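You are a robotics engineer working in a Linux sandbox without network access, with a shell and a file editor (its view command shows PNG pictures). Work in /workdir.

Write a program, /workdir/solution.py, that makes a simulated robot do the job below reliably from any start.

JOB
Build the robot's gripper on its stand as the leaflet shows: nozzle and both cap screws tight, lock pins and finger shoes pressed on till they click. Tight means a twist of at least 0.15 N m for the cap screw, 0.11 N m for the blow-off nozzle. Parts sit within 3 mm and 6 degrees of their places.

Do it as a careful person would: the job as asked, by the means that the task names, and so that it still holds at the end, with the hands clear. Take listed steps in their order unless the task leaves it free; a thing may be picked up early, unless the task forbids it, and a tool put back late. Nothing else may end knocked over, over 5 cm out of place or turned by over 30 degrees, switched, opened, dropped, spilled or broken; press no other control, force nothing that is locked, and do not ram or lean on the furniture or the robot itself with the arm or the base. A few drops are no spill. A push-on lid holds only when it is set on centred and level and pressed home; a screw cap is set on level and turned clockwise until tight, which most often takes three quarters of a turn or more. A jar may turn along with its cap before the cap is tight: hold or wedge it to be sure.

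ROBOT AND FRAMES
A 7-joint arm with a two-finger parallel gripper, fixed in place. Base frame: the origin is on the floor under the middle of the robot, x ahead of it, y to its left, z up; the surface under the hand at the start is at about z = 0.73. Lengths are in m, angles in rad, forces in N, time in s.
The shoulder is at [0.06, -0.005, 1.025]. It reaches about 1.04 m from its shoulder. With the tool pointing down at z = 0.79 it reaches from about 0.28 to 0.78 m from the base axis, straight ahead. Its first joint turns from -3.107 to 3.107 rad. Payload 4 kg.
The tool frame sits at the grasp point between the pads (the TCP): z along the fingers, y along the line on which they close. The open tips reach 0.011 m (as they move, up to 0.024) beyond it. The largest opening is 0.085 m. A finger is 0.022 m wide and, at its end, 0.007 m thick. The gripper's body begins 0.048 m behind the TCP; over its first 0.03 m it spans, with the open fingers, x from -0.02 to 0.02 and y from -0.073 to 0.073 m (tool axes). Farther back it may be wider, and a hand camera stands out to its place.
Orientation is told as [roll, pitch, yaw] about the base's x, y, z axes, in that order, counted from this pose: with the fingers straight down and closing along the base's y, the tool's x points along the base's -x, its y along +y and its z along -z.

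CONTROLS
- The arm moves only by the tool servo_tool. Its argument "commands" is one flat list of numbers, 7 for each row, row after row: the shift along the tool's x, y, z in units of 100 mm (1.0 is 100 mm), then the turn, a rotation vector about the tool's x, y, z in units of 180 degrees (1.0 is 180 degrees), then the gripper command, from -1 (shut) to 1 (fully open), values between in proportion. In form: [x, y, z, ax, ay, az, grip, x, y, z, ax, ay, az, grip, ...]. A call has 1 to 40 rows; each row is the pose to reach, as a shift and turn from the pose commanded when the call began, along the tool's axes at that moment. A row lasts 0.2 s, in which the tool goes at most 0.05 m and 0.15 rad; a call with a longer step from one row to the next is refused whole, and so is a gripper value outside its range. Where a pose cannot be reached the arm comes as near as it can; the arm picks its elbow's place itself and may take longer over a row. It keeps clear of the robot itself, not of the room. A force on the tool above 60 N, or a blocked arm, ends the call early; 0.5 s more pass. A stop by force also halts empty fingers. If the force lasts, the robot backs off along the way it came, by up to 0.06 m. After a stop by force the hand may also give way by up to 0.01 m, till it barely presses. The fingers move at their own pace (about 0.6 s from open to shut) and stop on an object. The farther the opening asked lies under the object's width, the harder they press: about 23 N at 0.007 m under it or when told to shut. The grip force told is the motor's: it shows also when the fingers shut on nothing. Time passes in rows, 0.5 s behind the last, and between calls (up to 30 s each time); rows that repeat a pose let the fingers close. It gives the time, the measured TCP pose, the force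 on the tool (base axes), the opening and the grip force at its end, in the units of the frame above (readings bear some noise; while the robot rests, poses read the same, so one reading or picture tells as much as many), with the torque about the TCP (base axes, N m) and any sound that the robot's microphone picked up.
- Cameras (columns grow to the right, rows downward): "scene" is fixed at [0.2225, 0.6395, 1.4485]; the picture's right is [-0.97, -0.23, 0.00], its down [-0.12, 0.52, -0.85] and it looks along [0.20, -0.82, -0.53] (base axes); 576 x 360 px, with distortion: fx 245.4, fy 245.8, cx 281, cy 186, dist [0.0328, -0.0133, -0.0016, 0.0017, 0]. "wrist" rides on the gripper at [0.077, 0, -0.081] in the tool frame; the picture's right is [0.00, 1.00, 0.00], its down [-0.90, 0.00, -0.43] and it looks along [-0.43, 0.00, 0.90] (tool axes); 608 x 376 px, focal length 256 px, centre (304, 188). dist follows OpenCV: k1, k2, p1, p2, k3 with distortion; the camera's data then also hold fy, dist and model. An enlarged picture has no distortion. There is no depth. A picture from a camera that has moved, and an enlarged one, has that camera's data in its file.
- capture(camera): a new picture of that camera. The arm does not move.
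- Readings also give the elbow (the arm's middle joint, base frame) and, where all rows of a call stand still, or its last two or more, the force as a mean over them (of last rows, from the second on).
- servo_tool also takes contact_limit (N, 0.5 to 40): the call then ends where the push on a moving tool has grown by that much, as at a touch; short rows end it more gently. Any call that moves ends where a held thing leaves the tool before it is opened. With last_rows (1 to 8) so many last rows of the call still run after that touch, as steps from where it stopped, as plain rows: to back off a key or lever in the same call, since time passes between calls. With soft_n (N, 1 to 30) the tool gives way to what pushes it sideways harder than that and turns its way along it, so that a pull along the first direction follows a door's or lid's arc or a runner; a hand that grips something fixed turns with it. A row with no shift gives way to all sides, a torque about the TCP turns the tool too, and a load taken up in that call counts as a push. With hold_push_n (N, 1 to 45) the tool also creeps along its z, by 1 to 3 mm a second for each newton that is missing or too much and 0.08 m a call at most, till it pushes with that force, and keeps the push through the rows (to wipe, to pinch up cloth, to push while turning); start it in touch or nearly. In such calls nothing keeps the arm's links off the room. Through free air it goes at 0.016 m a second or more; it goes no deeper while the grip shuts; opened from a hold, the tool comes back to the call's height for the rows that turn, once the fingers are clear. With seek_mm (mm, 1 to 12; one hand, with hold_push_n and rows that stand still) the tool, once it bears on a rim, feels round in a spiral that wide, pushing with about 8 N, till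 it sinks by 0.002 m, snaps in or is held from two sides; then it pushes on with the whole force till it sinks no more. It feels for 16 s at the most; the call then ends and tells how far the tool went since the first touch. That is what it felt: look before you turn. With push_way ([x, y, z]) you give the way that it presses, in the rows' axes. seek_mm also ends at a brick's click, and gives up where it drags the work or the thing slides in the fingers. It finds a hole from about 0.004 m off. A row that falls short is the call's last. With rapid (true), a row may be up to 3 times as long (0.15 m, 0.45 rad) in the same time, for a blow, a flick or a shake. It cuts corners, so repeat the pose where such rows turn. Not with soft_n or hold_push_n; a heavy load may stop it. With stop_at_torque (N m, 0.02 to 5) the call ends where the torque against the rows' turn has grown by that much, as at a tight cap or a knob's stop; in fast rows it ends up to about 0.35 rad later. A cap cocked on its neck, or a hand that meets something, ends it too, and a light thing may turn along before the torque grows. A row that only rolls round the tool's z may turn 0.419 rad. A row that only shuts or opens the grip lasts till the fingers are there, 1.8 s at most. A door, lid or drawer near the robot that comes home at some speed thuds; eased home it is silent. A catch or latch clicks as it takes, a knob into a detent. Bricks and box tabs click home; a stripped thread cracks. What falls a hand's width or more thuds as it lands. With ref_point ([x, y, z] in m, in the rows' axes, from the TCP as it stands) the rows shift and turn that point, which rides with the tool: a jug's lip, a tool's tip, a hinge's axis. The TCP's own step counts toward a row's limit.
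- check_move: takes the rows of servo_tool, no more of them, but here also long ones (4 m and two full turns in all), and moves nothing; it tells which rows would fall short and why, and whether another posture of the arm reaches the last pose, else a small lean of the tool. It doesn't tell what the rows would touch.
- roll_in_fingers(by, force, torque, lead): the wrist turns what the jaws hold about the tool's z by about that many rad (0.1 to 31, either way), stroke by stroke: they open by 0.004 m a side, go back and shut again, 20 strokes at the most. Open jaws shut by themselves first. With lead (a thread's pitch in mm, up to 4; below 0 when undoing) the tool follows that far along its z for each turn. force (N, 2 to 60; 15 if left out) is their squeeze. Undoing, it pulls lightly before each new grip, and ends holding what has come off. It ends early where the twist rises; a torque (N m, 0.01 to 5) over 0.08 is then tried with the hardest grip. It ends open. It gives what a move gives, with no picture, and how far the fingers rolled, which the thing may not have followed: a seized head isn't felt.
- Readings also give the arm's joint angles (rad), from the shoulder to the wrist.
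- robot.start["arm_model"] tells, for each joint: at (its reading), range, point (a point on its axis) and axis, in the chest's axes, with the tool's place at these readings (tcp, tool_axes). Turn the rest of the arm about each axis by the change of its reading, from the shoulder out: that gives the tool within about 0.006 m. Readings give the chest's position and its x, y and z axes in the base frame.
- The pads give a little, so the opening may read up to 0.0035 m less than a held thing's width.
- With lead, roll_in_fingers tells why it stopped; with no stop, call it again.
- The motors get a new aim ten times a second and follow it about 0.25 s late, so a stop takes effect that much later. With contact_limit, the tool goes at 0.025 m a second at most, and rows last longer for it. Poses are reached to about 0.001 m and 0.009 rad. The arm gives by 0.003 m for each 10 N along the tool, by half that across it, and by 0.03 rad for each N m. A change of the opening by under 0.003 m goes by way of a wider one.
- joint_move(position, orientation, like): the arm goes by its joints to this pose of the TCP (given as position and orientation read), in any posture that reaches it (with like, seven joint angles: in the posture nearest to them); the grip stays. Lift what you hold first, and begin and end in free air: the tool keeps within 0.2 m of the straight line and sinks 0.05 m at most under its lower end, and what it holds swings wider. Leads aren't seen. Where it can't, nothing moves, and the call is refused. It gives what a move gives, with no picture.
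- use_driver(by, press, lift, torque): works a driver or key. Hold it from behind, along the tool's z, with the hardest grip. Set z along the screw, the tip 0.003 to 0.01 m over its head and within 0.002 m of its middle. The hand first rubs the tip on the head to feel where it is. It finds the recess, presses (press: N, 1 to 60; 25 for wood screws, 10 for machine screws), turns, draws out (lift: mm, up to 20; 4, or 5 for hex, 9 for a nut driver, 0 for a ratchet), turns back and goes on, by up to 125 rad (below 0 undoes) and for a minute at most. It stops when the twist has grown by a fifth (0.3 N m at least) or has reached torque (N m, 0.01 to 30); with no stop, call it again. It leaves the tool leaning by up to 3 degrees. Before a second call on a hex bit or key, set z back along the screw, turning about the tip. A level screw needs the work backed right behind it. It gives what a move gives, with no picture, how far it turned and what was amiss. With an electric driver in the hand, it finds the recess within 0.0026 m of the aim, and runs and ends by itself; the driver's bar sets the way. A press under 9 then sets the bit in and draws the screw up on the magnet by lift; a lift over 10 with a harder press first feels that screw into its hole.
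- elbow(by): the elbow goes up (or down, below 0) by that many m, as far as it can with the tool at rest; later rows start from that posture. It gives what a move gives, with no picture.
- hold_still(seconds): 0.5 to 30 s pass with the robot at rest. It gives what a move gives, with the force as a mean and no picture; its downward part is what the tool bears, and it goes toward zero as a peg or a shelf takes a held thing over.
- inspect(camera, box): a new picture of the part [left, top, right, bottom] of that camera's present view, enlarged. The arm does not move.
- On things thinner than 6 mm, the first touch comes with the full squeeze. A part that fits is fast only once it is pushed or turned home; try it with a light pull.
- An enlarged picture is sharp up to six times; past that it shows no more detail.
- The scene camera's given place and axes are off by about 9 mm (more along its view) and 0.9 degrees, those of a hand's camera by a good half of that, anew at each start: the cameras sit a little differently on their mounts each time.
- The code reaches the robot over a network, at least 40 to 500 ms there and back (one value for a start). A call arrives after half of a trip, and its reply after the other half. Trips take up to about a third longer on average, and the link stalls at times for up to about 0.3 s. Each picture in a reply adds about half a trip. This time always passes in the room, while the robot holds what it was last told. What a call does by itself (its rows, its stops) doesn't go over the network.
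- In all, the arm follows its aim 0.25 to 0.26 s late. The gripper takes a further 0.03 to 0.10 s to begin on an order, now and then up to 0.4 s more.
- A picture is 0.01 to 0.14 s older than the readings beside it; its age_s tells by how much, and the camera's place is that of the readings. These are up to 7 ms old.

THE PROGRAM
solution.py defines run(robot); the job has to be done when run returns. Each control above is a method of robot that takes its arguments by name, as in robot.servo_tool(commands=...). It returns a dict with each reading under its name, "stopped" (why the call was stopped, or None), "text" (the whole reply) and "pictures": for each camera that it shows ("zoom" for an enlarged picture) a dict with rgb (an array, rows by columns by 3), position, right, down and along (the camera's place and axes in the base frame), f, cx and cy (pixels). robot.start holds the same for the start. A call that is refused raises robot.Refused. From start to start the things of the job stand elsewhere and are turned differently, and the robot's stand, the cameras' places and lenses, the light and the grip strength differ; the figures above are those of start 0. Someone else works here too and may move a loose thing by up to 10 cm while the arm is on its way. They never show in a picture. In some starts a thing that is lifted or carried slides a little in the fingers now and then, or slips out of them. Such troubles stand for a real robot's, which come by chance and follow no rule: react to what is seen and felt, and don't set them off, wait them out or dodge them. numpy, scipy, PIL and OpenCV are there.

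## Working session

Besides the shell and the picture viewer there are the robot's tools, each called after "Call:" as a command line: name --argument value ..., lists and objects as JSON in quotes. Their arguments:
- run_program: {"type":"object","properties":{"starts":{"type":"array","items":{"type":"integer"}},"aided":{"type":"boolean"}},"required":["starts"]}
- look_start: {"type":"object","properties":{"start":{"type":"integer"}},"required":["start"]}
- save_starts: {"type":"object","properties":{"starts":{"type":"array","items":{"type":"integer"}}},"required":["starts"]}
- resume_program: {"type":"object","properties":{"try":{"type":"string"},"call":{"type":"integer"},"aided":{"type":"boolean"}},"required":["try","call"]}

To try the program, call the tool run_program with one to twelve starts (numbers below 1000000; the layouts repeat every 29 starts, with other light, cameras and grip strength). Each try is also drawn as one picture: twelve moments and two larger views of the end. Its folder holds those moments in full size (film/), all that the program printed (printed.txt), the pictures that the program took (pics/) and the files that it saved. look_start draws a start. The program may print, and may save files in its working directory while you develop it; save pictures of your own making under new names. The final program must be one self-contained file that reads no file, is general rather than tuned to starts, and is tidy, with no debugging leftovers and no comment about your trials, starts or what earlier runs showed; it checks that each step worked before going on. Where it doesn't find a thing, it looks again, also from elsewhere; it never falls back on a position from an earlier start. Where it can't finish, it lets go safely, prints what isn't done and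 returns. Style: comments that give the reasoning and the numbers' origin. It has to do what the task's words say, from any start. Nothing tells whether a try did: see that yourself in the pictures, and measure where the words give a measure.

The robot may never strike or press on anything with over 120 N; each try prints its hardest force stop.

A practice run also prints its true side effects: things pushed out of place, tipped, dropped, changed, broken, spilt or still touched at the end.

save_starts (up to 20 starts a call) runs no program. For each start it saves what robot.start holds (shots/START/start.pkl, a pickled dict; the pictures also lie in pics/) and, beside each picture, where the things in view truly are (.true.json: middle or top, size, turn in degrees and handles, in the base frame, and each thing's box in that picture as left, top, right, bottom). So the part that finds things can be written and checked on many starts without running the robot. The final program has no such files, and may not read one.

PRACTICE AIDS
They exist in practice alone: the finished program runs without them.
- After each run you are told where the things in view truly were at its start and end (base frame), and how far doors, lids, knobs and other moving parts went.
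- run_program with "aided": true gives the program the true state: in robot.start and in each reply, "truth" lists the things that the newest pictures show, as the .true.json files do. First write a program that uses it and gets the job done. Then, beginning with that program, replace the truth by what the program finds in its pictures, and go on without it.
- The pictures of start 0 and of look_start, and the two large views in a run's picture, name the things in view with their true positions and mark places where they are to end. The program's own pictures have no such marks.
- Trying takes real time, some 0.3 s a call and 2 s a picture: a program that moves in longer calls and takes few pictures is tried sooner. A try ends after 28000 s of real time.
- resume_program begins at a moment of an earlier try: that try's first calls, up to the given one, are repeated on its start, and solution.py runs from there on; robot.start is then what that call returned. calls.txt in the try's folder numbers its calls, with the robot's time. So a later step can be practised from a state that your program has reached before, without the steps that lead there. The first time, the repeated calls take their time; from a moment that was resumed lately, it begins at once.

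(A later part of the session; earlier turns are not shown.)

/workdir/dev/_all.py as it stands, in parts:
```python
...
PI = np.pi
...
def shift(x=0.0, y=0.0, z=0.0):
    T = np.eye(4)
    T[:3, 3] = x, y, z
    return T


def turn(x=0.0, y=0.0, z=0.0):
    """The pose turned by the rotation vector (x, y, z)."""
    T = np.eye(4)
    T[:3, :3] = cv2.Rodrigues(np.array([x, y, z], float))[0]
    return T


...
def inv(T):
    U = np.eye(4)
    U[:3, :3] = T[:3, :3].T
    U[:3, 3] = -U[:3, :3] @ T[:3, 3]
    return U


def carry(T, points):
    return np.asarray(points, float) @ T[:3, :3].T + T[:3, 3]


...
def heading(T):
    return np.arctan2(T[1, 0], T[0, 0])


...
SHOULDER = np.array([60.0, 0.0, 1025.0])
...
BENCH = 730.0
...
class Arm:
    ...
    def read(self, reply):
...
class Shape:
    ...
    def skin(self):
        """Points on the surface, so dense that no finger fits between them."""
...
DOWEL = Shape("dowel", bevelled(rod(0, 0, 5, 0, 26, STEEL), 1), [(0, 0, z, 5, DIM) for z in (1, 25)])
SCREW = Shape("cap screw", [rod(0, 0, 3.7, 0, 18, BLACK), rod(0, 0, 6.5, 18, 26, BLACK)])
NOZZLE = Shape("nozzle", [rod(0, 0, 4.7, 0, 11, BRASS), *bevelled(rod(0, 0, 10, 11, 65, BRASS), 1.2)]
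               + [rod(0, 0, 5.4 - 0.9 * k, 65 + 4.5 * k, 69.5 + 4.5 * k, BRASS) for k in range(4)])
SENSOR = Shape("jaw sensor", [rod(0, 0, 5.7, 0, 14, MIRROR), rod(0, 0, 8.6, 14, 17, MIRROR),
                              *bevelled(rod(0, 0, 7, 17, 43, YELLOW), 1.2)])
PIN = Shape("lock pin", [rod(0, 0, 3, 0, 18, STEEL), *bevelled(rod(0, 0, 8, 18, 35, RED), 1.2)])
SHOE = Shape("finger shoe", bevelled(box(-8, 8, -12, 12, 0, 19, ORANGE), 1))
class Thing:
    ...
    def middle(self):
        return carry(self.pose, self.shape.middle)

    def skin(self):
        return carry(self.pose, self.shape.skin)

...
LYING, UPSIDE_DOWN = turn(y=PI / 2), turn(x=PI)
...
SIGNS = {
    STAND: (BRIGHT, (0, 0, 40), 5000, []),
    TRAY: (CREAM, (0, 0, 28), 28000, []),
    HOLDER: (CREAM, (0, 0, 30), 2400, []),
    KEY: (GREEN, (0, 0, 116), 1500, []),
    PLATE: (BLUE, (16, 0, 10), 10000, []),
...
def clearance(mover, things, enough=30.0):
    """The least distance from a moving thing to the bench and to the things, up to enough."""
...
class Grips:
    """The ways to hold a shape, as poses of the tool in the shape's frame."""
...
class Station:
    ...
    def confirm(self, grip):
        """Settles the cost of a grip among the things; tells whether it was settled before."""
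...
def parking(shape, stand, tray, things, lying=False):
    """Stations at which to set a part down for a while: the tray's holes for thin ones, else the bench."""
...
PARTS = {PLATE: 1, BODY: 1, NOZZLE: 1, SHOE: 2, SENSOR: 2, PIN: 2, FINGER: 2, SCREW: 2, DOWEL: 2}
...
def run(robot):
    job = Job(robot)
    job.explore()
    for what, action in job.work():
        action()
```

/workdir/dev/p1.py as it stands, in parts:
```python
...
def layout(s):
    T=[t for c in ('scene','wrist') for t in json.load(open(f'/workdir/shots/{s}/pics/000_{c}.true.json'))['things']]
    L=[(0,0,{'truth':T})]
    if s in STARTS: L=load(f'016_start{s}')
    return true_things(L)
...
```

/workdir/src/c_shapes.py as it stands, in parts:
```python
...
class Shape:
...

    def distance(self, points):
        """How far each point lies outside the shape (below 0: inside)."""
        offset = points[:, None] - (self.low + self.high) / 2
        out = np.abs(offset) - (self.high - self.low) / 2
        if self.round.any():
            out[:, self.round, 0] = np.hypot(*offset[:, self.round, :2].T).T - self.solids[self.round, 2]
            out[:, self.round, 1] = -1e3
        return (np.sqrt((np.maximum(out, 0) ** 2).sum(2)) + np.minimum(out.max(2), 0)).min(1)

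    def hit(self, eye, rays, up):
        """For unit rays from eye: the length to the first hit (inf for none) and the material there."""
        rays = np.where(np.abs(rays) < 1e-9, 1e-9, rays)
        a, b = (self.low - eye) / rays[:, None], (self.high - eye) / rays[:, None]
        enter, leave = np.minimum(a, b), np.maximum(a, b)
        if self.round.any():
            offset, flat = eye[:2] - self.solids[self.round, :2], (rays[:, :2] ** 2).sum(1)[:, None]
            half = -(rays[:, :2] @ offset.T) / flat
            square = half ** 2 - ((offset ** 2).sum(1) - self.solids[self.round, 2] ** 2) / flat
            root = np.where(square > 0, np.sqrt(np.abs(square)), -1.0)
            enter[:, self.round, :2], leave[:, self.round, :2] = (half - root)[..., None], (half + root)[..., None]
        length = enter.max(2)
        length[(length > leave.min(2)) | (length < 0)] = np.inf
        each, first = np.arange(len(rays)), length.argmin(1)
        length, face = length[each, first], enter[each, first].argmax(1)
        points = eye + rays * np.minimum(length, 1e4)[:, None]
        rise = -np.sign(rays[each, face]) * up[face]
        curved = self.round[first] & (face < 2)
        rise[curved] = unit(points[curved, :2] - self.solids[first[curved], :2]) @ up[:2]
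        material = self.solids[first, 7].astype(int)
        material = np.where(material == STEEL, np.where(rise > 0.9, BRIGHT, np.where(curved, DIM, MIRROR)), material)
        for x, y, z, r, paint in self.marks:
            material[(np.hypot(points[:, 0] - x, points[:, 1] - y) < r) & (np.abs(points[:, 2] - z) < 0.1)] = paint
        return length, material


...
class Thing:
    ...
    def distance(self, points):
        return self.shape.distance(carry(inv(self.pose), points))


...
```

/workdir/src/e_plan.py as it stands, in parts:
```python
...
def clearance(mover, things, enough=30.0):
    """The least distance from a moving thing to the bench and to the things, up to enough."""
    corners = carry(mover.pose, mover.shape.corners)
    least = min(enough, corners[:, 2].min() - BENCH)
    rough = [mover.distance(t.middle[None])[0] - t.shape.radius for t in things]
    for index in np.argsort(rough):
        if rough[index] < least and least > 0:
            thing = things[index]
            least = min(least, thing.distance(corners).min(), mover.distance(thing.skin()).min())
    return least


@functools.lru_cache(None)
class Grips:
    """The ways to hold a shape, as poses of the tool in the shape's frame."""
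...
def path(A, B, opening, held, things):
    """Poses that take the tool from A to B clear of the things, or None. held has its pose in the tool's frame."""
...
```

```bash
cd /workdir; cat src/f_hand.py src/g_job.py; cat dev/record.py dev/logs.py
```

```text
# ---------------------------------------------------------------- looking and handling

PARTS = {PLATE: 1, BODY: 1, NOZZLE: 1, SHOE: 2, SENSOR: 2, PIN: 2, FINGER: 2, SCREW: 2, DOWEL: 2}


class Lost(Trouble):
    """A part is no longer where it was thought to be."""


class Eyes:
    """Finds the things with the wrist camera and keeps their places."""

    def __init__(self, robot):
        self.robot, self.arm = robot, Arm(robot)
        self.lens = robot.start["pictures"]["wrist"]
        self.camera = None
        self.things = []        # all that stands somewhere
        self.loose = []         # the parts among them that are still to be mounted
        self.held = None        # the part in the hand, with its pose in the tool's frame

    def others(self, thing):
        return [t for t in self.things if t is not thing]

    def forget(self, part):
        self.things, self.loose = self.others(part), [t for t in self.loose if t is not part]

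    def go(self, T, opening=None):
        """Takes the tool through the air to T."""
        arm = self.arm
        for _ in range(3):
            poses = path(arm.aim, T, arm.width if self.held else max(opening or 0, arm.width), self.held, self.things)
            if poses is None:
                raise Trouble("there is no free way for the hand")
            arrived = arm.follow(poses + [T, T], opening)
            self.feel()
            # The elbow drifts sideways over time, and reach is planned with the elbow up.
            if abs(arm.joints[2] * np.sin(arm.joints[1])) > 0.3:
                arm.control("elbow", by=0.1)
                arrived = arrived and arm.move(T, rest=1)
            if arrived:
                return
        raise Trouble(f"the arm did not get there ({arm.stopped or 'it fell short'})")

    def feel(self):
        """Checks that what was in the hand still is."""
        if self.held and self.arm.width < self.held.width - 4:
            name, self.held = self.held.shape.name, None
            raise Lost(f"the {name} has left the fingers")

    def shoot(self, points=None, margin=0.0):
        """A picture from where the camera is: all of it, or enlarged round the points."""
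        if points is None:
            picture = self.robot.capture(camera="wrist")["pictures"]["wrist"]
        else:
            local = carry(inv(self.arm.pose @ Camera.MOUNT @ self.camera.error), points)
            depth, size = np.maximum(local[:, 2:], 40), np.array(self.lens["rgb"].shape[1::-1])
            pixels = (self.lens["cx"], self.lens["cy"]) + self.lens["f"] * local[:, :2] / depth
            border = max(margin * self.lens["f"] / depth.mean(), 8)
            low = np.clip(pixels.min(0) - border, 0, size - 40)
            high = np.clip(pixels.max(0) + border, low + 40, size)
            picture = self.robot.inspect(camera="wrist", box=[int(x) for x in (*low, *high)])["pictures"]["zoom"]
        self.camera = self.camera or Camera(picture["rgb"])
        return View(picture, self.camera, self.arm.width)

    def look(self, point, points, distance, lean=(0, 0, 0), up=None, margin=0.0):
        """Goes to look at a point and gives the view in a list, which is empty if there is no way to."""
        up = unit((point - SHOULDER) * (1, 1, 0)) if up is None else up
        for T in view_poses(point, distance, np.array(lean), up):
            if clearance(Thing(hand_shape(WIDEST, WIDEST), T), self.things) >= 25:
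                self.go(T, WIDEST)
                return [self.shoot(points, margin)]
        return []

    def explore(self):
        """Finds the stand, the camera's error, and all the other things."""
        for azimuth in (-0.3, 0.4, -1.0, 1.1):
            outward = np.array([np.cos(azimuth), np.sin(azimuth), 0])
            T = next(view_poses(SHOULDER * (1, 1, 0) + BENCH * UP + 600 * outward, 520, np.zeros(3), outward))
            if not self.camera:
                self.arm.unfold(T)
            self.go(T, WIDEST)
            found = search(STAND, [self.shoot()], [], 1)
            if found and found[0].belief > 0.4:
                break
        else:
            raise Trouble("the stand is not to be seen")
        self.stand = found[0]
        self.things.append(self.stand)
        self.calibrate()
        views = self.look(carry(self.stand.pose, (0, 190, 0)), None, 520, up=self.stand.pose[:3, 1]) + self.survey()
        self.things.append(find_leaflet(views, self.stand, self.things))
        self.tray, self.key, self.holder = (self.find(shape, views) for shape in (TRAY, KEY, HOLDER))
        for shape, count in PARTS.items():
            self.loose += self.discover(shape, views, count)

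    def calibrate(self):
        """Finds how the camera sits on its mount, from views of the stand that differ in all ways."""
        X, Y = self.stand.pose[:3, 0], self.stand.pose[:3, 1]
        views, offsets = [], []
        for distance, lean, up in ((340, 0.6 * Y, Y), (260, 0.35 * X, Y + 2 * X), (420, 0 * X, Y + 2 * X),
                                   (300, 0 * X, Y), (260, -0.35 * X, Y - 2 * X), (280, -0.35 * Y, Y)):
            for view in self.look(self.stand.middle, carry(self.stand.pose, STAND.corners), distance, lean, up, 18):
                views.append(view)
                offsets.append((view.hand.pose - self.arm.pose)[:3, 3])
        for reach in (14, 3):
            agreement = fit(self.stand, views, [], reach, (20, 20, 5, 0.002, 0.002, 1), calibrate=True)
        if agreement < SURE:
            raise Trouble("the views of the stand do not agree")
        # The tool's readings and the camera's places differ by a millimetre or so; the camera's count.
        self.arm.bias = np.mean(offsets, axis=0)
        self.arm.aim, self.arm.pose = (shift(*self.arm.bias) @ T for T in (self.arm.aim, self.arm.pose))

    def survey(self, spots=None):
        """Views from above of these spots, or of all the bench round the stand; each overlaps the next by half."""
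        if spots is None:
            spots = carry(self.stand.pose, [(x, y, 0) for row, y in enumerate((250, 90, -70, -230))
                                            for x in (-360, -160, 40, 240, 440)[::(-1) ** row]])
        field = np.array([(-210, -125, 0), (210, -125, 0), (210, 125, 0), (-210, 125, 0)]) @ self.stand.pose[:3, :3].T
        return [view for spot in spots for view in self.look(spot, spot + field, 440, up=self.stand.pose[:3, 1])]

    def discover(self, shape, views, wanted):
        """Up to so many new things of a shape. Doubtful ones count only after a close look."""
        kept = []
        for thing in search(shape, views, self.things, wanted, lambda p: np.linalg.norm((p - SHOULDER)[:2]) < 1000)[:wanted + 3]:
            if len(kept) < wanted and all(np.linalg.norm(t.middle - thing.middle) > shape.radius / 2 for t in kept):
                self.things.append(thing)
                if thing.belief > SURE and thing.upright or self.examine(thing):
                    kept.append(thing)
                else:
                    self.forget(thing)
        return kept

    def find(self, shape, views=(), near=None):
        """A new thing of a shape: from these views, else round the point near, else anywhere."""
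        found = self.discover(shape, views, 1)
        if not found and near is not None:
            near = near * (1, 1, 0) + BENCH * UP
            found = self.discover(shape, self.survey(near + np.outer((-60, 0, 60), self.stand.pose[:3, 1] + self.stand.pose[:3, 0])), 1)
        found = found or self.discover(shape, self.survey(), 1)
        if not found:
            raise Trouble(f"the {shape.name} is not to be seen")
        return found[0]

    def close_views(self, thing):
        """A view of the thing from above, and one from the side from which most of it shows."""
        middle, corners = thing.middle, carry(thing.pose, thing.shape.corners)
        distance, outward = 170 + 1.2 * thing.shape.radius, unit((middle - SHOULDER) * (1, 1, 0))
        points = thing.skin()[::7]

        def hidden(lean):
            eye = middle - unit(lean - UP) * distance
            return np.mean(cast(self.others(thing), eye, unit(points - eye))[0] < np.linalg.norm(points - eye, axis=1))

        side = min((0.55 * np.cross(UP, outward) * s + 0.15 * outward for s in (1, -1)), key=hidden)
        return [view for lean in (0 * side, side) for view in self.look(middle, corners, distance, lean, margin=16)]

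    def measure(self, thing, views, reach=4.0):
        """Fits a thing that is about where it was thought to be; it may have come to lean a little."""
        others, level = self.others(thing), thing.pose[2, 2] > 0.99
        tries = []
        for tilt in (0.002, 0.1)[not level:]:
            pose = frame(thing.pose[:3, 0], UP, thing.pose[:3, 3]) if tilt < 0.1 else thing.pose
            trial = Thing(thing.shape, pose)
            score = belief(trial, views, others, reach, leeway=(20, 20, 4, tilt, tilt, 1))
            # Standing straight is exact where it holds, so a lean has to be plain to be believed.
            tries.append((score - (0.04 + (trial.pose[2, 2] > np.cos(0.035))) * (level and tilt == 0.1), score, trial.pose))
        _, thing.belief, thing.pose = max(tries, key=lambda t: t[0])
        thing.views = views

    def examine(self, thing):
        """Looks closely at a thing and puts its pose right; tells whether it is there."""
        views, middle = self.close_views(thing), thing.middle
        self.measure(thing, views)
        if thing.belief < 0.6:
            for rival in search(thing.shape, views, self.others(thing), 1)[:1]:
                if rival.belief > thing.belief and np.linalg.norm(rival.middle - middle) < 40:
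                    thing.pose = rival.pose
                    self.measure(thing, views)
        return thing.belief > 0.35


class Hands(Eyes):
    """Takes parts up and sets them down."""

    def fetch(self, part, goal=None):
        """Takes a part in hand with a grip that suits the station that goal(things) gives, or any parking place.

        Returns the station and the grip. On the way the part may be set down and gripped anew.
        """
        for _ in range(8):
            if not self.examine(part):
                self.find_again(part)
            others = self.others(part)
            hops = plan(resting(part, others), goal and goal(others), self.stand, self.tray)
            if not hops:
                raise Trouble(f"there is no way to grip the {part.shape.name}")
            start, grip, end = hops[0]
            if self.pick(part, start, grip):
                if len(hops) == 1:
                    return end, grip
                self.lower(end, grip)
                self.release(part, end, grip)
        raise Trouble(f"the {part.shape.name} could not be taken up")

    def find_again(self, part):
        self.things = self.others(part)
        found = self.find(part.shape, near=part.middle)
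        part.pose, self.things = found.pose, self.others(found) + [part]
        self.examine(part)

    def pick(self, part, station, grip):
        """Grips a part and lifts it free; tells whether that worked."""
        arm, (pose, tool, opening), width = self.arm, station.choice(grip), station.grips.width[grip]
        self.go(tool @ shift(z=-HOVER), opening)
        arm.settle(tool @ shift(z=-HOVER))
        # A last look, since someone may have moved the part while the arm was on its way.
        view, before = self.shoot(carry(part.pose, part.shape.corners), 10), part.pose
        tilt = 0.002 if part.pose[2, 2] > 0.9999 else 0.02
        fit(part, [view, *part.views], station.things, 2, (3, 3, 1, tilt, tilt, 0.1))
        outline = Outline(part, view, station.things)
        if gap(before, part.pose)[0] > 3 or len(outline.points) > 15 and outline.agreement() < 0.2:
            return False
        pose, tool = (part.pose @ inv(before) @ T for T in (pose, tool))
        arm.follow([tool @ shift(z=-back) for back in (35, 25, 17, 11, 7, 4, 2, 1, 0, 0)], contact_limit=6)
        if gap(arm.pose, tool)[0] < 3:
            arm.follow([arm.aim], 0)
            if width - 4 < arm.width < width + 2:
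                self.held = Thing(part.shape, self.squared(inv(arm.pose) @ pose, station.grips, grip))
                self.held.width, self.things = arm.width, self.others(part)
                part.pose = pose
                lifted = arm.move(shift(*station.way * (station.depth + 8)) @ arm.aim, step=5, contact_limit=20)
                self.feel()
                if lifted:
                    return True
                self.held, part.pose = None, arm.pose @ self.held.pose
                self.things.append(part)
            arm.follow([arm.aim], opening)
        arm.move(tool @ shift(z=-HOVER), step=15)
        return False

    @staticmethod
    def squared(seen, grips, grip):
        """A part's pose in the shut fingers: they centre and square it, and leave it three freedoms of six."""
        planned = inv(grips.poses[grip])
        centre = carry(planned, grips.centre)
        offset = (carry(seen, grips.centre) - centre) * (1, 0, 1)
        return shift(*centre + offset) @ turn(y=rotation_vector(seen @ inv(planned))[1]) @ shift(*-centre) @ planned

    def check_hold(self):
        """Looks whether the part has slid in the fingers, and allows for it."""
        part = Thing(self.held.shape, self.arm.pose @ self.held.pose)
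        view = self.shoot(carry(part.pose, part.shape.corners), 10)
        tool = view.hand.pose
        part.pose = tool @ self.held.pose
        agreement = fit(part, [view], self.things, 5, (1, 0.1, 2.5, 0.003, 0.03, 0.003), tool[:3, :3])
        if agreement > 0.4 and gap(inv(tool) @ part.pose, self.held.pose)[0] > 1.0:
            self.held.pose = inv(tool) @ part.pose

    def height(self, pose, way):
        """How far the held part still is from a pose."""
        return ((self.arm.pose @ self.held.pose)[:3, 3] - pose[:3, 3]) @ way

    def lower(self, station, grip, slack=1.5):
        """Brings the held part down to a station, into its hole if it has one."""
        arm, pose, way = self.arm, station.choice(grip)[0], station.way

        def tool(height):
            return shift(*way * height) @ pose @ inv(self.held.pose)

        self.go(tool(station.depth + 20))
        self.check_hold()
        arm.move(tool(station.depth + 4), step=6, contact_limit=5)
        arm.settle(tool(station.depth + 4))
        # Short rows keep the first touch gentle; the chamfers lead a part in from about 1 mm off.
        arm.move(tool(-2), step=1.5, contact_limit=7)
        self.feel()
        if station.depth and self.height(pose, way) > max(slack, station.depth - 4):
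            arm.follow([arm.aim] * 2, hold_push_n=10, seek_mm=4, push_way=(-way @ arm.aim[:3, :3]).tolist())
            arm.aim = arm.pose
            self.feel()
        if station.depth and self.height(pose, way) > slack:
            self.push(way, 10)
        if self.height(pose, way) > slack + 2 * (not station.depth):
            raise Trouble(f"the {self.held.shape.name} stays {self.height(pose, way):.0f} mm above its place")

    def push(self, way, force, rows=8):
        """Presses against the way out with a force; tells whether something clicked."""
        self.arm.follow([self.arm.aim] * rows, hold_push_n=force, push_way=(-way @ self.arm.aim[:3, :3]).tolist())
        self.arm.aim = self.arm.pose
        return "click" in self.arm.text

    def release(self, part, station, grip):
        """Opens the fingers and draws them back."""
        arm = self.arm
        part.pose, self.held = arm.pose @ self.held.pose, None
        self.things.append(part)
        arm.follow([arm.aim], station.choice(grip)[2])
        arm.move(arm.aim @ shift(z=-HOVER), step=12)
        if station.depth and part.shape.name in TRAY_HOLES and self.tray.distance(part.pose[None, :3, 3])[0] < 0:
            part.pose = shift(z=BENCH + 28 - TRAY_HOLES[part.shape.name][2] - station.pose[2, 3]) @ station.pose

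# ---------------------------------------------------------------- the job

# The leaflet's steps: a name, the part, what it sits on, its pose on that, and how far it slides in.
SIDES = {"left": -1, "right": 1}
STEPS = ([("plate", PLATE, "stand", shift(z=40), 10)]
         + [(f"{side} dowel", DOWEL, "plate", shift(38 * s, -11, 4), 10) for side, s in SIDES.items()]
         + [("body", BODY, "plate", shift(z=14), 16)]
         + [(f"{side} screw", SCREW, "body", shift(66 * s, 0, -3), 11) for side, s in SIDES.items()]
         + [("nozzle", NOZZLE, "plate", shift(97.5, 0, 9), 5)]
         + [(f"{side} sensor", SENSOR, "body", shift(24 * s, -33, 10), 16) for side, s in SIDES.items()]
         + [(f"{side} finger", FINGER, "body", turn(z=PI * (s < 0)) @ shift(33, 0, 46), 7) for side, s in SIDES.items()]
         + [(f"{side} pin", PIN, f"{side} finger", shift(9, 0, -6), 18) for side in SIDES]
         + [(f"{side} shoe", SHOE, f"{side} finger", shift(-13, 0, 44), 12) for side in SIDES])
THREAD = {SCREW: 7.0, NOZZLE: 6.0}      # how far each goes down from the start of its thread till it is tight


class Job(Hands):
    def __init__(self, robot):
        super().__init__(robot)
        self.mounted = {}

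    def work(self):
        """The steps in their order, as (what, action)."""
        steps = [("clearing the stand", self.clear)]
        for name, *step in STEPS:
            if name == "nozzle":
                steps.append(("tightening the screws", self.tighten_screws))
            steps.append((f"mounting the {name}", functools.partial(self.mount, name, *step)))
        return steps

    def finished_gripper(self):
        built = {"stand": self.stand}
        for name, shape, base, pose, _ in STEPS:
            built[name] = Thing(shape, built[base].pose @ pose)
        return list(built.values())

    def clear(self):
        """Parks the parts that lie on other parts, or where the gripper will hem them in."""
        self.mounted["stand"] = self.stand
        gripper = self.finished_gripper()[1:]
        for part in sorted(self.loose, key=lambda t: -t.pose[2, 3]):
            lifted = [Thing(t.shape, shift(z=z) @ t.pose) for t in self.loose if t.shape is PLATE and t is not part for z in (8, 22)]
            column = [Thing(part.shape, shift(z=z) @ part.pose) for z in (15, 40, 65)]
            in_the_way = (clearance(Thing(part.shape, shift(z=2) @ part.pose), lifted, 1) < 0.5
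                          or min(clearance(t, gripper, 15) for t in column) < 14)
            if in_the_way and part.shape is not PLATE:
                self.park(part)

    def park(self, part):
        station, grip = self.fetch(part)
        self.lower(station, grip)
        self.release(part, station, grip)

    def next_part(self, shape):
        parts = [t for t in self.loose if t.shape is shape]
        if not parts:
            parts = [self.find(shape)]
            self.loose += parts
        return max(parts, key=lambda t: t.belief + t.upright)

    def mount(self, name, shape, base, pose, depth):
        part, pose = self.next_part(shape), self.mounted[base].pose @ pose
        station, grip = self.fetch(part, lambda things: Station(shape, pose, depth, things, Grips(shape).straight))
        clicks = shape in (PIN, SHOE)
        self.lower(station, grip, 8 if clicks else 3 if shape in THREAD else 1.5)
        if clicks:
            self.push(UP, 25)
        if shape is NOZZLE:
            self.tighten_nozzle()
        self.release(part, station, grip)
        part.pose = shift(z=-THREAD[NOZZLE] * (shape is NOZZLE)) @ pose
        self.measure(part, self.close_views(part))
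        self.loose.remove(part)
        self.mounted[name] = part

    def tighten_nozzle(self):
        # 0.16 N m leaves a margin over the 0.11 asked for; the thread's pitch is 1.5 mm.
        for _ in range(4):
            self.arm.control("roll_in_fingers", by=31, force=15, torque=0.16, lead=1.5)
            if "rose to the torque" in (self.arm.stopped or ""):
                return
        raise Trouble(f"the nozzle did not come tight ({self.arm.stopped})")

    def tighten_screws(self):
        home, grips = self.key.pose, Grips(KEY)
        screws = [self.mounted[f"{side} screw"] for side in SIDES]

        def over(screw, things):
            return Station(KEY, frame((1, 0, 0), UP, carry(screw.pose, (0, 0, 31))), 0, things,
                           grips.centred & (grips.width == 18), spins=12)

        _, grip = self.fetch(self.key, functools.partial(over, screws[0]))
        for screw in screws:
            station = over(screw, self.things)
            station.confirm(grip)
            self.drive(screw, station.choice(grip)[0])
        self.put_back(home, grip)
        self.measure(self.mounted["body"], self.close_views(self.mounted["body"]))

    def drive(self, screw, pose):
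        arm = self.arm
        self.go(shift(z=20) @ pose @ inv(self.held.pose))
        self.check_hold()
        for _ in range(8):
            arm.settle(pose @ inv(self.held.pose))
            # 0.25 N m leaves a margin over the 0.15 asked for.
            arm.control("use_driver", by=60, press=10, lift=5, torque=0.25)
            self.feel()
            if "twist" in (arm.stopped or ""):
                break
            pose = shift(z=-2) @ pose
        else:
            raise Trouble(f"the screw did not come tight ({arm.stopped})")
        screw.pose = shift(z=-THREAD[SCREW]) @ screw.pose
        arm.move(shift(z=20) @ arm.aim, step=4)

    def put_back(self, home, grip):
        def goal(things):
            return Station(KEY, home, 30, things)

        station = goal(self.things)
        station.confirm(grip)
        if not np.isfinite(station.cost[:, grip].min()):
            stops = parking(KEY, self.stand, self.tray, self.things)
            for stop in stops:
                stop.confirm(grip)
            stop = min((s for s in stops if route([s, station])), key=lambda s: s.cost[:, grip].min())
            self.lower(stop, grip, 8)
            self.release(self.key, stop, grip)
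            station, grip = self.fetch(self.key, goal)
        self.lower(station, grip, 3)
        self.release(self.key, station, grip)


def run(robot):
    job = Job(robot)
    job.explore()
    for what, action in job.work():
        action()


# ---- development only: log every call for offline replay
class Recorder:
    def __init__(s, robot):
        import pickle
        s.p = pickle; s.r = robot; s.start = robot.start; s.Refused = robot.Refused; s.f = open('log.pkl', 'wb'); s.n = 0
        s.note('start', {}, robot.start)
    def note(s, name, kw, r):
        q = dict(r); q['pictures'] = {c: {k: v for k, v in p.items() if k != 'rgb'} for c, p in r.get('pictures', {}).items()}
        s.p.dump((name, kw, q), s.f); s.f.flush(); s.last = r
    def __getattr__(s, name):
        def call(**kw):
            s.n += 1
            try: r = getattr(s.r, name)(**kw)
            except s.Refused as e:
                s.note(name, kw, {'refused': str(e)}); raise
            s.note(name, kw, r); return r
        return call
import pickle,glob,numpy as np
from PIL import Image
def load(run,pics=False):
    out=[]; f=open(f'/workdir/runs/{run}/log.pkl','rb')
    while True:
        try: out.append(pickle.load(f))
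        except Exception: break
    if pics:
        F={c:sorted(glob.glob(f'/workdir/runs/{run}/pics/*_{c}.png')) for c in ('scene','wrist','zoom')}
        for i,(n,kw,r) in enumerate(out):
            for c,p in r.get('pictures',{}).items():
                p['file']=F[c].pop(0)
                if pics is True: p['rgb']=np.array(Image.open(p['file']).convert('RGB'))
    return out
```

```bash
cd /workdir; python3 - <<'E'
import re
p='src/c_shapes.py'; s=open(p).read()
old=s[s.index("    def distance(self, points):\n        \"\"\"How far each point lies outside"):s.index("    def hit(self, eye, rays, up):")]
new='''    def distance(self, points, solids=slice(None)):
        """How far each point lies outside the shape, or some of its solids (below 0: inside)."""
        low, high, is_round = self.low[solids], self.high[solids], self.round[solids]
        offset, half = points[:, None] - (low + high) / 2, (high - low) / 2
        out = np.abs(offset) - half
        if is_round.any():
            out[:, is_round, 0] = np.hypot(*offset[:, is_round, :2].T).T - half[is_round, 0]
            out[:, is_round, 1] = -1e3
        return (np.sqrt((np.maximum(out, 0) ** 2).sum(2)) + np.minimum(out.max(2), 0)).min(1)

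    def nearest(self, points, enough):
        """The least distance of the points, up to enough. Boxes round both sort out what is far."""
        solids = np.ones(len(self.solids), bool)
        for _ in range(2):
            low, high = self.low[solids].min(0) - enough, self.high[solids].max(0) + enough
            points = points[((points > low) & (points < high)).all(1)]
            if not len(points):
                return enough
            solids = ((self.low < points.max(0) + enough) & (self.high > points.min(0) - enough)).all(1)
            if not solids.any():
                return enough
        return min(enough, self.distance(points, solids).min())

'''
s=s.replace(old,new); open(p,'w').write(s)
p='src/e_plan.py'; s=open(p).read()
old=s[s.index("    corners = carry(mover.pose, mover.shape.corners)\n    least"):s.index("@functools.lru_cache(None)\nclass Grips")]
new='''    least = min(enough, carry(mover.pose, mover.shape.corners)[:, 2].min() - BENCH)
    rough = mover.distance(np.reshape([t.middle for t in things], (-1, 3))) - [t.shape.radius for t in things]
    for index in np.argsort(rough):
        for a, b, points in ((mover, things[index], things[index].shape.skin), (things[index], mover, mover.shape.corners)):
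            if rough[index] < least and least > 0:
                least = a.shape.nearest(carry(inv(a.pose) @ b.pose, points), least)
    return least


'''
s=s.replace(old,new); open(p,'w').write(s)
E
cat > dev/prof.py <<'E'
import cProfile,pstats,sys,runpy
sys.argv=sys.argv[1:]
sys.path.insert(0,'/workdir/dev')
cProfile.run("runpy.run_path(sys.argv[0],run_name='__main__')",'/tmp/prof')
pstats.Stats('/tmp/prof').sort_stats('cumtime').print_stats('_all',14)
E
OMP_NUM_THREADS=1 timeout 300 python3 dev/prof.py dev/p1.py 1 0 2>&1 | tail -30
```

```text
1  PARK screw 0/0 c0.5; key 8/8>0/0 c0.7; left finger 8/8>0/0 c0.8 1s; right pin 8/8>0/0 c1.0 1s; (9s)
0  PARK screw 0/0 c0.2; right screw NONE 3s; key 8/8>0/0 c0.8; left pin 8/8>0/0 c1.0 1s; (10s)
Mon Dec 21 19:56:18 2026    /tmp/prof

         2721407 function calls (2705295 primitive calls) in 20.647 seconds

   Ordered by: cumulative time
   List reduced from 2410 to 74 due to restriction <'_all'>
   List reduced from 74 to 14 due to restriction <14>

   ncalls  tottime  percall  cumtime  percall filename:lineno(function)
       34    0.001    0.000   14.608    0.430 /workdir/dev/_all.py:987(plan)
       41    0.054    0.001   13.495    0.329 /workdir/dev/_all.py:933(route)
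      506    0.249    0.000   13.135    0.026 /workdir/dev/_all.py:910(confirm)
     7578    0.841    0.000   12.935    0.002 /workdir/dev/_all.py:852(clearance)
    17806    2.250    0.000    6.625    0.000 /workdir/dev/_all.py:313(nearest)
      122    0.816    0.007    5.071    0.042 /workdir/dev/_all.py:892(__init__)
    14378    1.898    0.000    3.476    0.000 /workdir/dev/_all.py:303(distance)
       34    0.001    0.000    2.803    0.082 /workdir/dev/_all.py:979(resting)
      366    0.109    0.000    2.484    0.007 /workdir/dev/_all.py:106(strain)
   145406    2.242    0.000    2.326    0.000 /workdir/dev/_all.py:50(carry)
      366    1.650    0.005    2.291    0.006 /workdir/dev/_all.py:85(joints_for)
        2    0.002    0.001    1.877    0.939 /workdir/dev/_all.py:1384(clear)
     7614    0.039    0.000    1.836    0.000 /workdir/dev/_all.py:415(distance)
       10    0.341    0.034    1.818    0.182 /workdir/dev/_all.py:867(__init__)
```

```bash
cd /workdir; (OMP_NUM_THREADS=1 timeout 500 python3 dev/p1.py 2 3 4 5 6 7 8 9 10 11 12 13 14 15 > /tmp/pa.txt 2>&1 &) ; OMP_NUM_THREADS=1 timeout 500 python3 dev/p1.py 16 17 18 19 20 21 22 23 24 25 26 27 28 > /tmp/pb.txt 2>&1; sleep 20; cat /tmp/pa.txt /tmp/pb.txt
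```

```text
2  PARK body 0/0 c0.1; left screw 8/8>0/0 c2.5 14s; right screw 15/15>0/0 c1.8 4s; key 8/8>0/0 c0.7; left finger 15/15>0/0 c1.9 1s; (25s)
3  key 15/15>0/0 c0.8; (6s)
4  PARK screw 0/0 c0.7; left sensor 15/15>0/0 c0.8 1s; (7s)
5  PARK screw NONE; left screw NONE 39s; key 15/15>0/0 c0.8; (75s)
6  PARK screw NONE; right screw NONE 47s; key 8/8>0/0 c0.7; right pin 0/0>45/45>0/0 c4.6 4s; (87s)
7  PARK sensor 41/52 c4.2; PARK screw 0/0 c0.1; PARK dowel 0/0 c1.2; left dowel 8/8>0/0 c0.5 0s; right screw NONE 6s; key 8/8>0/0 c0.7; right sensor 8/8>0/0 c0.7 1s; right finger 15/15>0/0 c1.1 0s; (30s)
8  PARK body 8/8 c0.6; right dowel 0/0 c1.9 0s; right screw 8/8>0/0 c0.8 1s; key 15/15>0/0 c0.8; left finger 22/22>0/0 c1.3 0s; right finger 22/22>0/0 c1.4 0s; right pin 15/0>38/52>0/0 c7.4 5s; (11s)
9  PARK dowel 0/0 c0.0; PARK sensor 0/0 c0.1; key 15/15>0/0 c0.9; right finger 8/8>0/0 c0.7 0s; right pin NONE 6s; (15s)
10  left finger 8/8>0/0 c0.8 0s; right finger 38/38>0/0 c2.3 0s; left pin 22/22>0/0 c1.4 1s; right shoe NONE 1s; (5s)
11  PARK dowel 0/0 c0.5; PARK finger 0/0 c0.3; left dowel 15/15>0/0 c1.4 1s; key 15/15>0/0 c0.8; (9s)
12  key 15/15>0/0 c0.8; right finger 8/8>0/0 c0.7 0s; (6s)
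13  PARK sensor 0/0 c1.7; left dowel 8/8>0/0 c0.3 0s; key 15/15>0/0 c0.8; right pin 8/8>0/0 c1.0 1s; (22s)
16  PARK pin 22/22 c2.9; left dowel 8/8>0/0 c0.4 0s; key 22/22>0/0 c1.3; right finger NONE 2s; (35s)
17  PARK dowel 0/0 c0.1; PARK sensor 0/0 c0.0; (10s)
18  key 8/8>0/0 c0.8; (6s)
19  PARK dowel 0/0 c1.3; PARK dowel 0/0 c0.6; PARK screw 0/0 c0.5; (19s)
20  PARK dowel 0/0 c0.5; PARK sensor 30/30 c1.7; right dowel NONE 1s; body 8/8>0/0 c0.9 0s; key 15/15>0/0 c0.8; right pin 15/15>0/0 c1.1 1s; (27s)
21  PARK dowel NONE; PARK screw 0/0 c0.4; right dowel NONE 45s; key 15/15>0/0 c0.9; left finger 8/8>0/0 c0.8 0s; right finger NONE 0s; right pin 0/0 c1.0 3s; (96s)
22  left dowel 8/8>0/0 c0.3 0s; body 8/8>0/0 c0.8 0s; key 8/8>0/0 c0.7; right sensor NONE 1s; (7s)
23  PARK screw 0/0 c0.0; left dowel 8/8>0/0 c0.3 0s; key 8/8>0/0 c0.7; left finger 15/15>0/0 c1.0 0s; (7s)
24  PARK sensor 0/0 c0.1; left screw 8/8>0/0 c0.9 1s; key 30/30>0/0 c1.4; left sensor 8/8>0/0 c0.7 1s; left finger NONE 2s; right finger 30/30>0/0 c2.1 0s; (8s)
25  PARK screw NONE; body 38/38>0/0 c1.6 3s; right screw NONE 10s; key 8/8>0/0 c0.7; right finger 22/22>0/0 c1.5 1s; (30s)
26  right finger 15/15>0/0 c1.2 0s; (5s)
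27  PARK screw 0/0 c0.8; PARK body 0/0 c0.2; key 8/8>0/0 c0.8; left sensor 0/0 c1.5 4s; right sensor 48/45>0/0 c4.2 1s; right pin 0/0 c1.4 6s; (17s)
28  PARK screw 0/0 c0.1; PARK screw NONE; body NONE 0s; right screw NONE 5s; key 30/30>0/0 c1.4; right finger 8/8>0/0 c1.0 0s; left pin 8/8>0/0 c1.4 2s; (17s)
```

```bash
cd /workdir; cat /tmp/pa.txt | tail -3; cat > dev/p2.py <<'E'
from p1 import *
import p1
def prep(s):
    TH=layout(s)
    for t in TH:
        if t.shape not in PARTS: continue
        if t.tilt>30 and t.shape is not DOWEL: t.pose=turn(z=heading(t.pose))@SIGNS[t.shape][3][0] if t.tilt<150 else turn(z=heading(t.pose))@UPSIDE_DOWN; t.pose=shift(*t.centre-t.middle)@t.pose
    return TH
if __name__=='__main__':
  for a in sys.argv[1:]:
    s,name=a.split(':'); TH=prep(int(s)); S=inv(TH[0].pose)
    for t in TH:
        if t.shape.name.split()[-1]==name:
            o=[x for x in TH if x is not t]
            near=sorted([(round(clearance(t,[x],40)+0,1) if False else round(x.distance(t.skin()).min(),1),x.shape.name) for x in o])[:3]
            print(a,'S',carry(S,t.middle).round(0),'r %.0f'%np.linalg.norm((t.middle-SHOULDER)[:2]),'tilt',t.tilt,'yaw-az %.0f'%np.degrees((heading(t.pose)-np.arctan2(t.middle[1],t.middle[0]-60)+PI)%(2*PI)-PI),near)
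E
OMP_NUM_THREADS=1 python3 dev/p2.py 0:screw 5:screw 6:screw 7:screw 9:pin 10:shoe 16:finger 21:dowel 21:finger 22:sensor 24:finger 25:screw 28:screw 28:body
```

```text
13  PARK sensor 0/0 c1.7; left dowel 8/8>0/0 c0.3 0s; key 15/15>0/0 c0.8; right pin 8/8>0/0 c1.0 1s; (22s)
14  PARK pin 0/0 c0.7; PARK screw 0/0 c0.3; right screw 8/8>0/0 c0.8 1s; right sensor 3/3>48/45>0/0 c6.0 2s; right finger 38/38>0/0 c2.1 0s; (9s)
15  PARK screw 0/0 c0.4; left finger 8/8>0/0 c0.8 0s; right finger 30/30>0/0 c2.1 0s; (6s)
0:screw S [-330.   98.    5.] r 730 tilt 79 yaw-az -168 [(np.float64(16.6), 'tray'), (np.float64(24.0), 'lock pin'), (np.float64(96.2), 'jaw sensor')]
0:screw S [73. 21. 23.] r 582 tilt 0 yaw-az 103 [(np.float64(0.0), 'stand'), (np.float64(84.1), 'gripper body'), (np.float64(145.6), 'jaw sensor')]
5:screw S [89.  0. 23.] r 574 tilt 0 yaw-az -53 [(np.float64(0.0), 'stand'), (np.float64(61.8), 'gripper body'), (np.float64(107.1), 'finger')]
5:screw S [ -62. -145.   13.] r 411 tilt 0 yaw-az 85 [(np.float64(18.3), 'dowel'), (np.float64(57.3), 'lock pin'), (np.float64(84.7), 'stand')]
6:screw S [-116.  115.   13.] r 690 tilt 0 yaw-az -164 [(np.float64(48.5), 'tray'), (np.float64(55.0), 'lock pin'), (np.float64(60.9), 'stand')]
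6:screw S [-64.  -2.  23.] r 565 tilt 0 yaw-az -55 [(np.float64(0.0), 'stand'), (np.float64(28.6), 'jaw sensor'), (np.float64(44.2), 'lock pin')]
7:screw S [-206.   85.    5.] r 688 tilt 79 yaw-az 118 [(np.float64(3.8), 'tray'), (np.float64(34.3), 'dowel'), (np.float64(44.0), 'nozzle')]
7:screw S [55. 21. 23.] r 577 tilt 0 yaw-az 59 [(np.float64(0.0), 'stand'), (np.float64(51.9), 'jaw sensor'), (np.float64(65.5), 'dowel')]
9:pin S [-268.   94.    8.] r 670 tilt 90 yaw-az -104 [(np.float64(18.7), 'tray'), (np.float64(83.8), 'nozzle'), (np.float64(89.5), 'dowel')]
9:pin S [-360.   28.   17.] r 637 tilt 0 yaw-az -111 [(np.float64(14.3), 'tray'), (np.float64(20.1), 'dowel'), (np.float64(90.2), 'lock pin')]
10:shoe S [-187.  -61.   37.] r 512 tilt 0 yaw-az -116 [(np.float64(-0.5), 'tray'), (np.float64(59.2), 'finger shoe'), (np.float64(76.7), 'nozzle')]
10:shoe S [-110.  -30.    9.] r 529 tilt 180 yaw-az -173 [(np.float64(7.5), 'stand'), (np.float64(20.0), 'tray'), (np.float64(59.3), 'finger shoe')]
16:finger S [175.  55.  28.] r 718 tilt 0 yaw-az 52 [(np.float64(38.4), 'stand'), (np.float64(39.3), 'adapter plate'), (np.float64(42.0), 'key holder')]
16:finger S [319. 149.  28.] r 866 tilt 0 yaw-az -168 [(np.float64(44.0), 'key holder'), (np.float64(68.8), 'hex key'), (np.float64(98.4), 'adapter plate')]
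21:dowel S [-219. -119.   13.] r 452 tilt 0 yaw-az -66 [(np.float64(18.1), 'jaw sensor'), (np.float64(25.8), 'tray'), (np.float64(89.5), 'finger shoe')]
21:dowel S [-49.  10.  23.] r 569 tilt 0 yaw-az 97 [(np.float64(0.0), 'stand'), (np.float64(76.5), 'lock pin'), (np.float64(89.3), 'tray')]
21:finger S [ 85. 170.  28.] r 750 tilt 0 yaw-az 81 [(np.float64(39.5), 'leaflet'), (np.float64(51.0), 'cap screw'), (np.float64(96.6), 'key holder')]
21:finger S [347. 287.  28.] r 957 tilt 0 yaw-az -144 [(np.float64(50.0), 'leaflet'), (np.float64(137.4), 'key holder'), (np.float64(169.2), 'hex key')]
22:sensor S [-256. -102.   21.] r 545 tilt 0 yaw-az -141 [(np.float64(5.1), 'tray'), (np.float64(41.7), 'finger shoe'), (np.float64(94.4), 'finger shoe')]
22:sensor S [-273.   98.    8.] r 727 tilt 93 yaw-az -94 [(np.float64(16.7), 'tray'), (np.float64(32.2), 'dowel'), (np.float64(91.9), 'nozzle')]
24:finger S [360. 139.  28.] r 875 tilt 0 yaw-az -168 [(np.float64(23.4), 'finger'), (np.float64(86.0), 'key holder'), (np.float64(104.6), 'hex key')]
24:finger S [414. 122.  28.] r 884 tilt 0 yaw-az -22 [(np.float64(23.4), 'finger'), (np.float64(133.7), 'key holder'), (np.float64(141.3), 'hex key')]
25:screw S [-54.  -2.  15.] r 563 tilt 80 yaw-az 36 [(np.float64(-1.0), 'stand'), (np.float64(32.3), 'jaw sensor'), (np.float64(68.0), 'jaw sensor')]
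25:screw S [144. -36.  13.] r 529 tilt 0 yaw-az 165 [(np.float64(20.4), 'stand'), (np.float64(26.6), 'finger'), (np.float64(62.9), 'gripper body')]
28:screw S [ 47. -33.  23.] r 631 tilt 0 yaw-az 166 [(np.float64(0.0), 'stand'), (np.float64(68.3), 'cap screw'), (np.float64(80.5), 'dowel')]
28:screw S [130. -18.   5.] r 664 tilt 80 yaw-az 62 [(np.float64(-2.5), 'stand'), (np.float64(26.4), 'finger'), (np.float64(63.1), 'finger')]
28:body S [ 12. 117.  26.] r 775 tilt 0 yaw-az -83 [(np.float64(25.3), 'leaflet'), (np.float64(28.5), 'stand'), (np.float64(32.1), 'dowel')]
```

```bash
cd /workdir; cat > dev/p3.py <<'E'
from p2 import *
TH=prep(1); stand,tray=TH[:2]; TH=TH[:3]
for shape in (SCREW,PIN,DOWEL,SENSOR,NOZZLE,SHOE):
    g=Grips(shape)
    up=parking(shape,stand,tray,TH); ly=parking(shape,stand,tray,TH,True)
    a=np.min([s.cost.min(0) for s in up],0); b=np.min([s.cost.min(0) for s in ly],0)
    lean=np.degrees(np.arctan2(-g.poses[:,0,2],-g.poses[:,2,2])).round()
    print(shape.name,'upright',sorted(set(lean[np.isfinite(a)])),'\n  lying',sorted(set(lean[np.isfinite(b)])),'both',np.isfinite(a+b).sum())
    for k in np.argsort(a+b+g.cost)[:4]:
        for s in up+ly: s.confirm(k)
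        print('    ',lean[k],carry(inv(g.poses[k]),g.centre).round(1),round(a[k],2),round(b[k],2),min(s.cost[:,k].min() for s in up).round(2),min(s.cost[:,k].min() for s in ly).round(2))
E
OMP_NUM_THREADS=1 python3 dev/p3.py 2>&1 | sed 's/np.float64//g; s/[()]//g'
```

```text
cap screw upright [-58.0, -52.0, -45.0, -38.0, -30.0, -22.0, -15.0, -8.0, -0.0, 8.0, 15.0, 22.0, 30.0, 38.0, 45.0, 52.0, 58.0, 65.0, 72.0] 
  lying [-118.0, -90.0, -72.0, -65.0, -58.0, -52.0, -45.0, -38.0, -30.0, -22.0, -15.0, 38.0, 45.0, 52.0, 58.0, 65.0, 72.0, 90.0, 118.0] both 55
     -52.0 [-3.8  0.  21. ] 0.83 0.73 inf 1.58
     -58.0 [-3.8  0.  21. ] 1.03 0.58 inf 1.27
     52.0 [ 3.8  0.  21. ] 1.37 0.23 inf 1.08
     -58.0 [ 0.   0.  22.5] 1.03 0.58 1.44 1.28
lock pin upright [-65.0, -58.0, -52.0, -45.0, -38.0, -30.0, -22.0, -15.0, -8.0, -0.0, 8.0, 15.0, 22.0, 30.0, 38.0, 45.0, 52.0, 58.0, 65.0, 72.0] 
  lying [-118.0, -90.0, -72.0, -65.0, -58.0, -52.0, -45.0, -38.0, -30.0, 45.0, 52.0, 58.0, 65.0, 72.0, 90.0, 118.0, 152.0] both 48
     45.0 [ 7.   0.  19.5] 1.06 0.63 1.44 1.34
     52.0 [ 7.   0.  19.5] 1.28 0.45 1.96 1.17
     58.0 [ 7.   0.  19.5] 1.51 0.32 2.39 1.03
     -52.0 [-7.   0.  19.5] 0.84 1.03 1.52 1.75
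dowel upright [-58.0, -52.0, -45.0, -38.0, -30.0, -22.0, -15.0, -8.0, -0.0, 8.0, 15.0, 22.0, 30.0, 38.0, 45.0, 52.0, 58.0, 65.0, 72.0] 
  lying [-118.0, -90.0, -72.0, -65.0, -58.0, 58.0, 65.0, 72.0, 90.0, 118.0] both 3
     58.0 [ 7.   0.  22.5] 1.56 0.31 inf 1.16
     65.0 [ 7.   0.  22.5] 1.83 0.19 inf 0.94
     72.0 [ 7.   0.  22.5] 2.12 0.1 inf 0.74
     152.0 [-3.9  0.  19.5] inf inf inf inf
jaw sensor upright [-65.0, -58.0, -52.0, -45.0, -38.0, -30.0, -22.0, -15.0, -8.0, -0.0, 8.0, 15.0, 22.0, 30.0, 38.0, 45.0, 52.0, 58.0, 65.0, 72.0] 
  lying [-118.0, -90.0, -72.0, -65.0, -58.0, -52.0, -45.0, -38.0, -30.0, 45.0, 52.0, 58.0, 65.0, 72.0, 90.0, 118.0, 152.0] both 17
     45.0 [ 7.  0. 19.] 1.11 0.71 1.11 1.58
     -45.0 [-7.  0. 19.] 0.65 1.33 0.65 2.2
     65.0 [ 7.  0. 19.] 1.82 0.24 inf inf
     -38.0 [-7.  0. 19.] 0.52 1.56 0.52 2.36
nozzle upright [-72.0, -65.0, -58.0, -52.0, -45.0, -38.0, -30.0, -22.0, -15.0, -8.0, -0.0, 8.0, 15.0, 22.0, 30.0, 38.0, 45.0, 52.0, 58.0, 65.0, 72.0] 
  lying [-118.0, -90.0, -72.0, -65.0, -58.0, -52.0, -45.0, -38.0, -30.0, 45.0, 52.0, 58.0, 65.0, 72.0, 90.0, 118.0, 152.0] both 30
     45.0 [ 7.   0.  16.8] 1.07 0.63 1.07 1.27
     -38.0 [-7.   0.  15.3] 0.55 1.46 0.55 2.27
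     52.0 [ 7.   0.  16.8] 1.3 0.45 1.3 1.16
     -30.0 [-7.   0.  15.3] 0.39 1.75 0.39 2.33
finger shoe upright [-65.0, -58.0, -52.0, -45.0, -38.0, -30.0, -22.0, -15.0, -8.0, -0.0, 8.0, 15.0, 22.0, 30.0, 38.0, 45.0, 52.0, 58.0, 65.0] 
  lying [-180.0, -152.0, -135.0, -118.0, -90.0, -72.0, -65.0, -58.0, -52.0, -45.0, -38.0, -30.0, -0.0, 18.0, 30.0, 38.0, 45.0, 52.0, 58.0, 65.0, 72.0, 90.0, 108.0, 118.0, 152.0, 180.0] both 14
     0.0 [-0.   0.  21.5] 0.62 1.24 1.49 1.81
     -0.0 [-0.   0.  21.5] 0.62 1.24 1.49 1.81
     0.0 [-0.   0.  21.5] 1.24 0.63 2.11 1.2
     -0.0 [-0.   0.  21.5] 1.24 0.63 2.11 1.2
```

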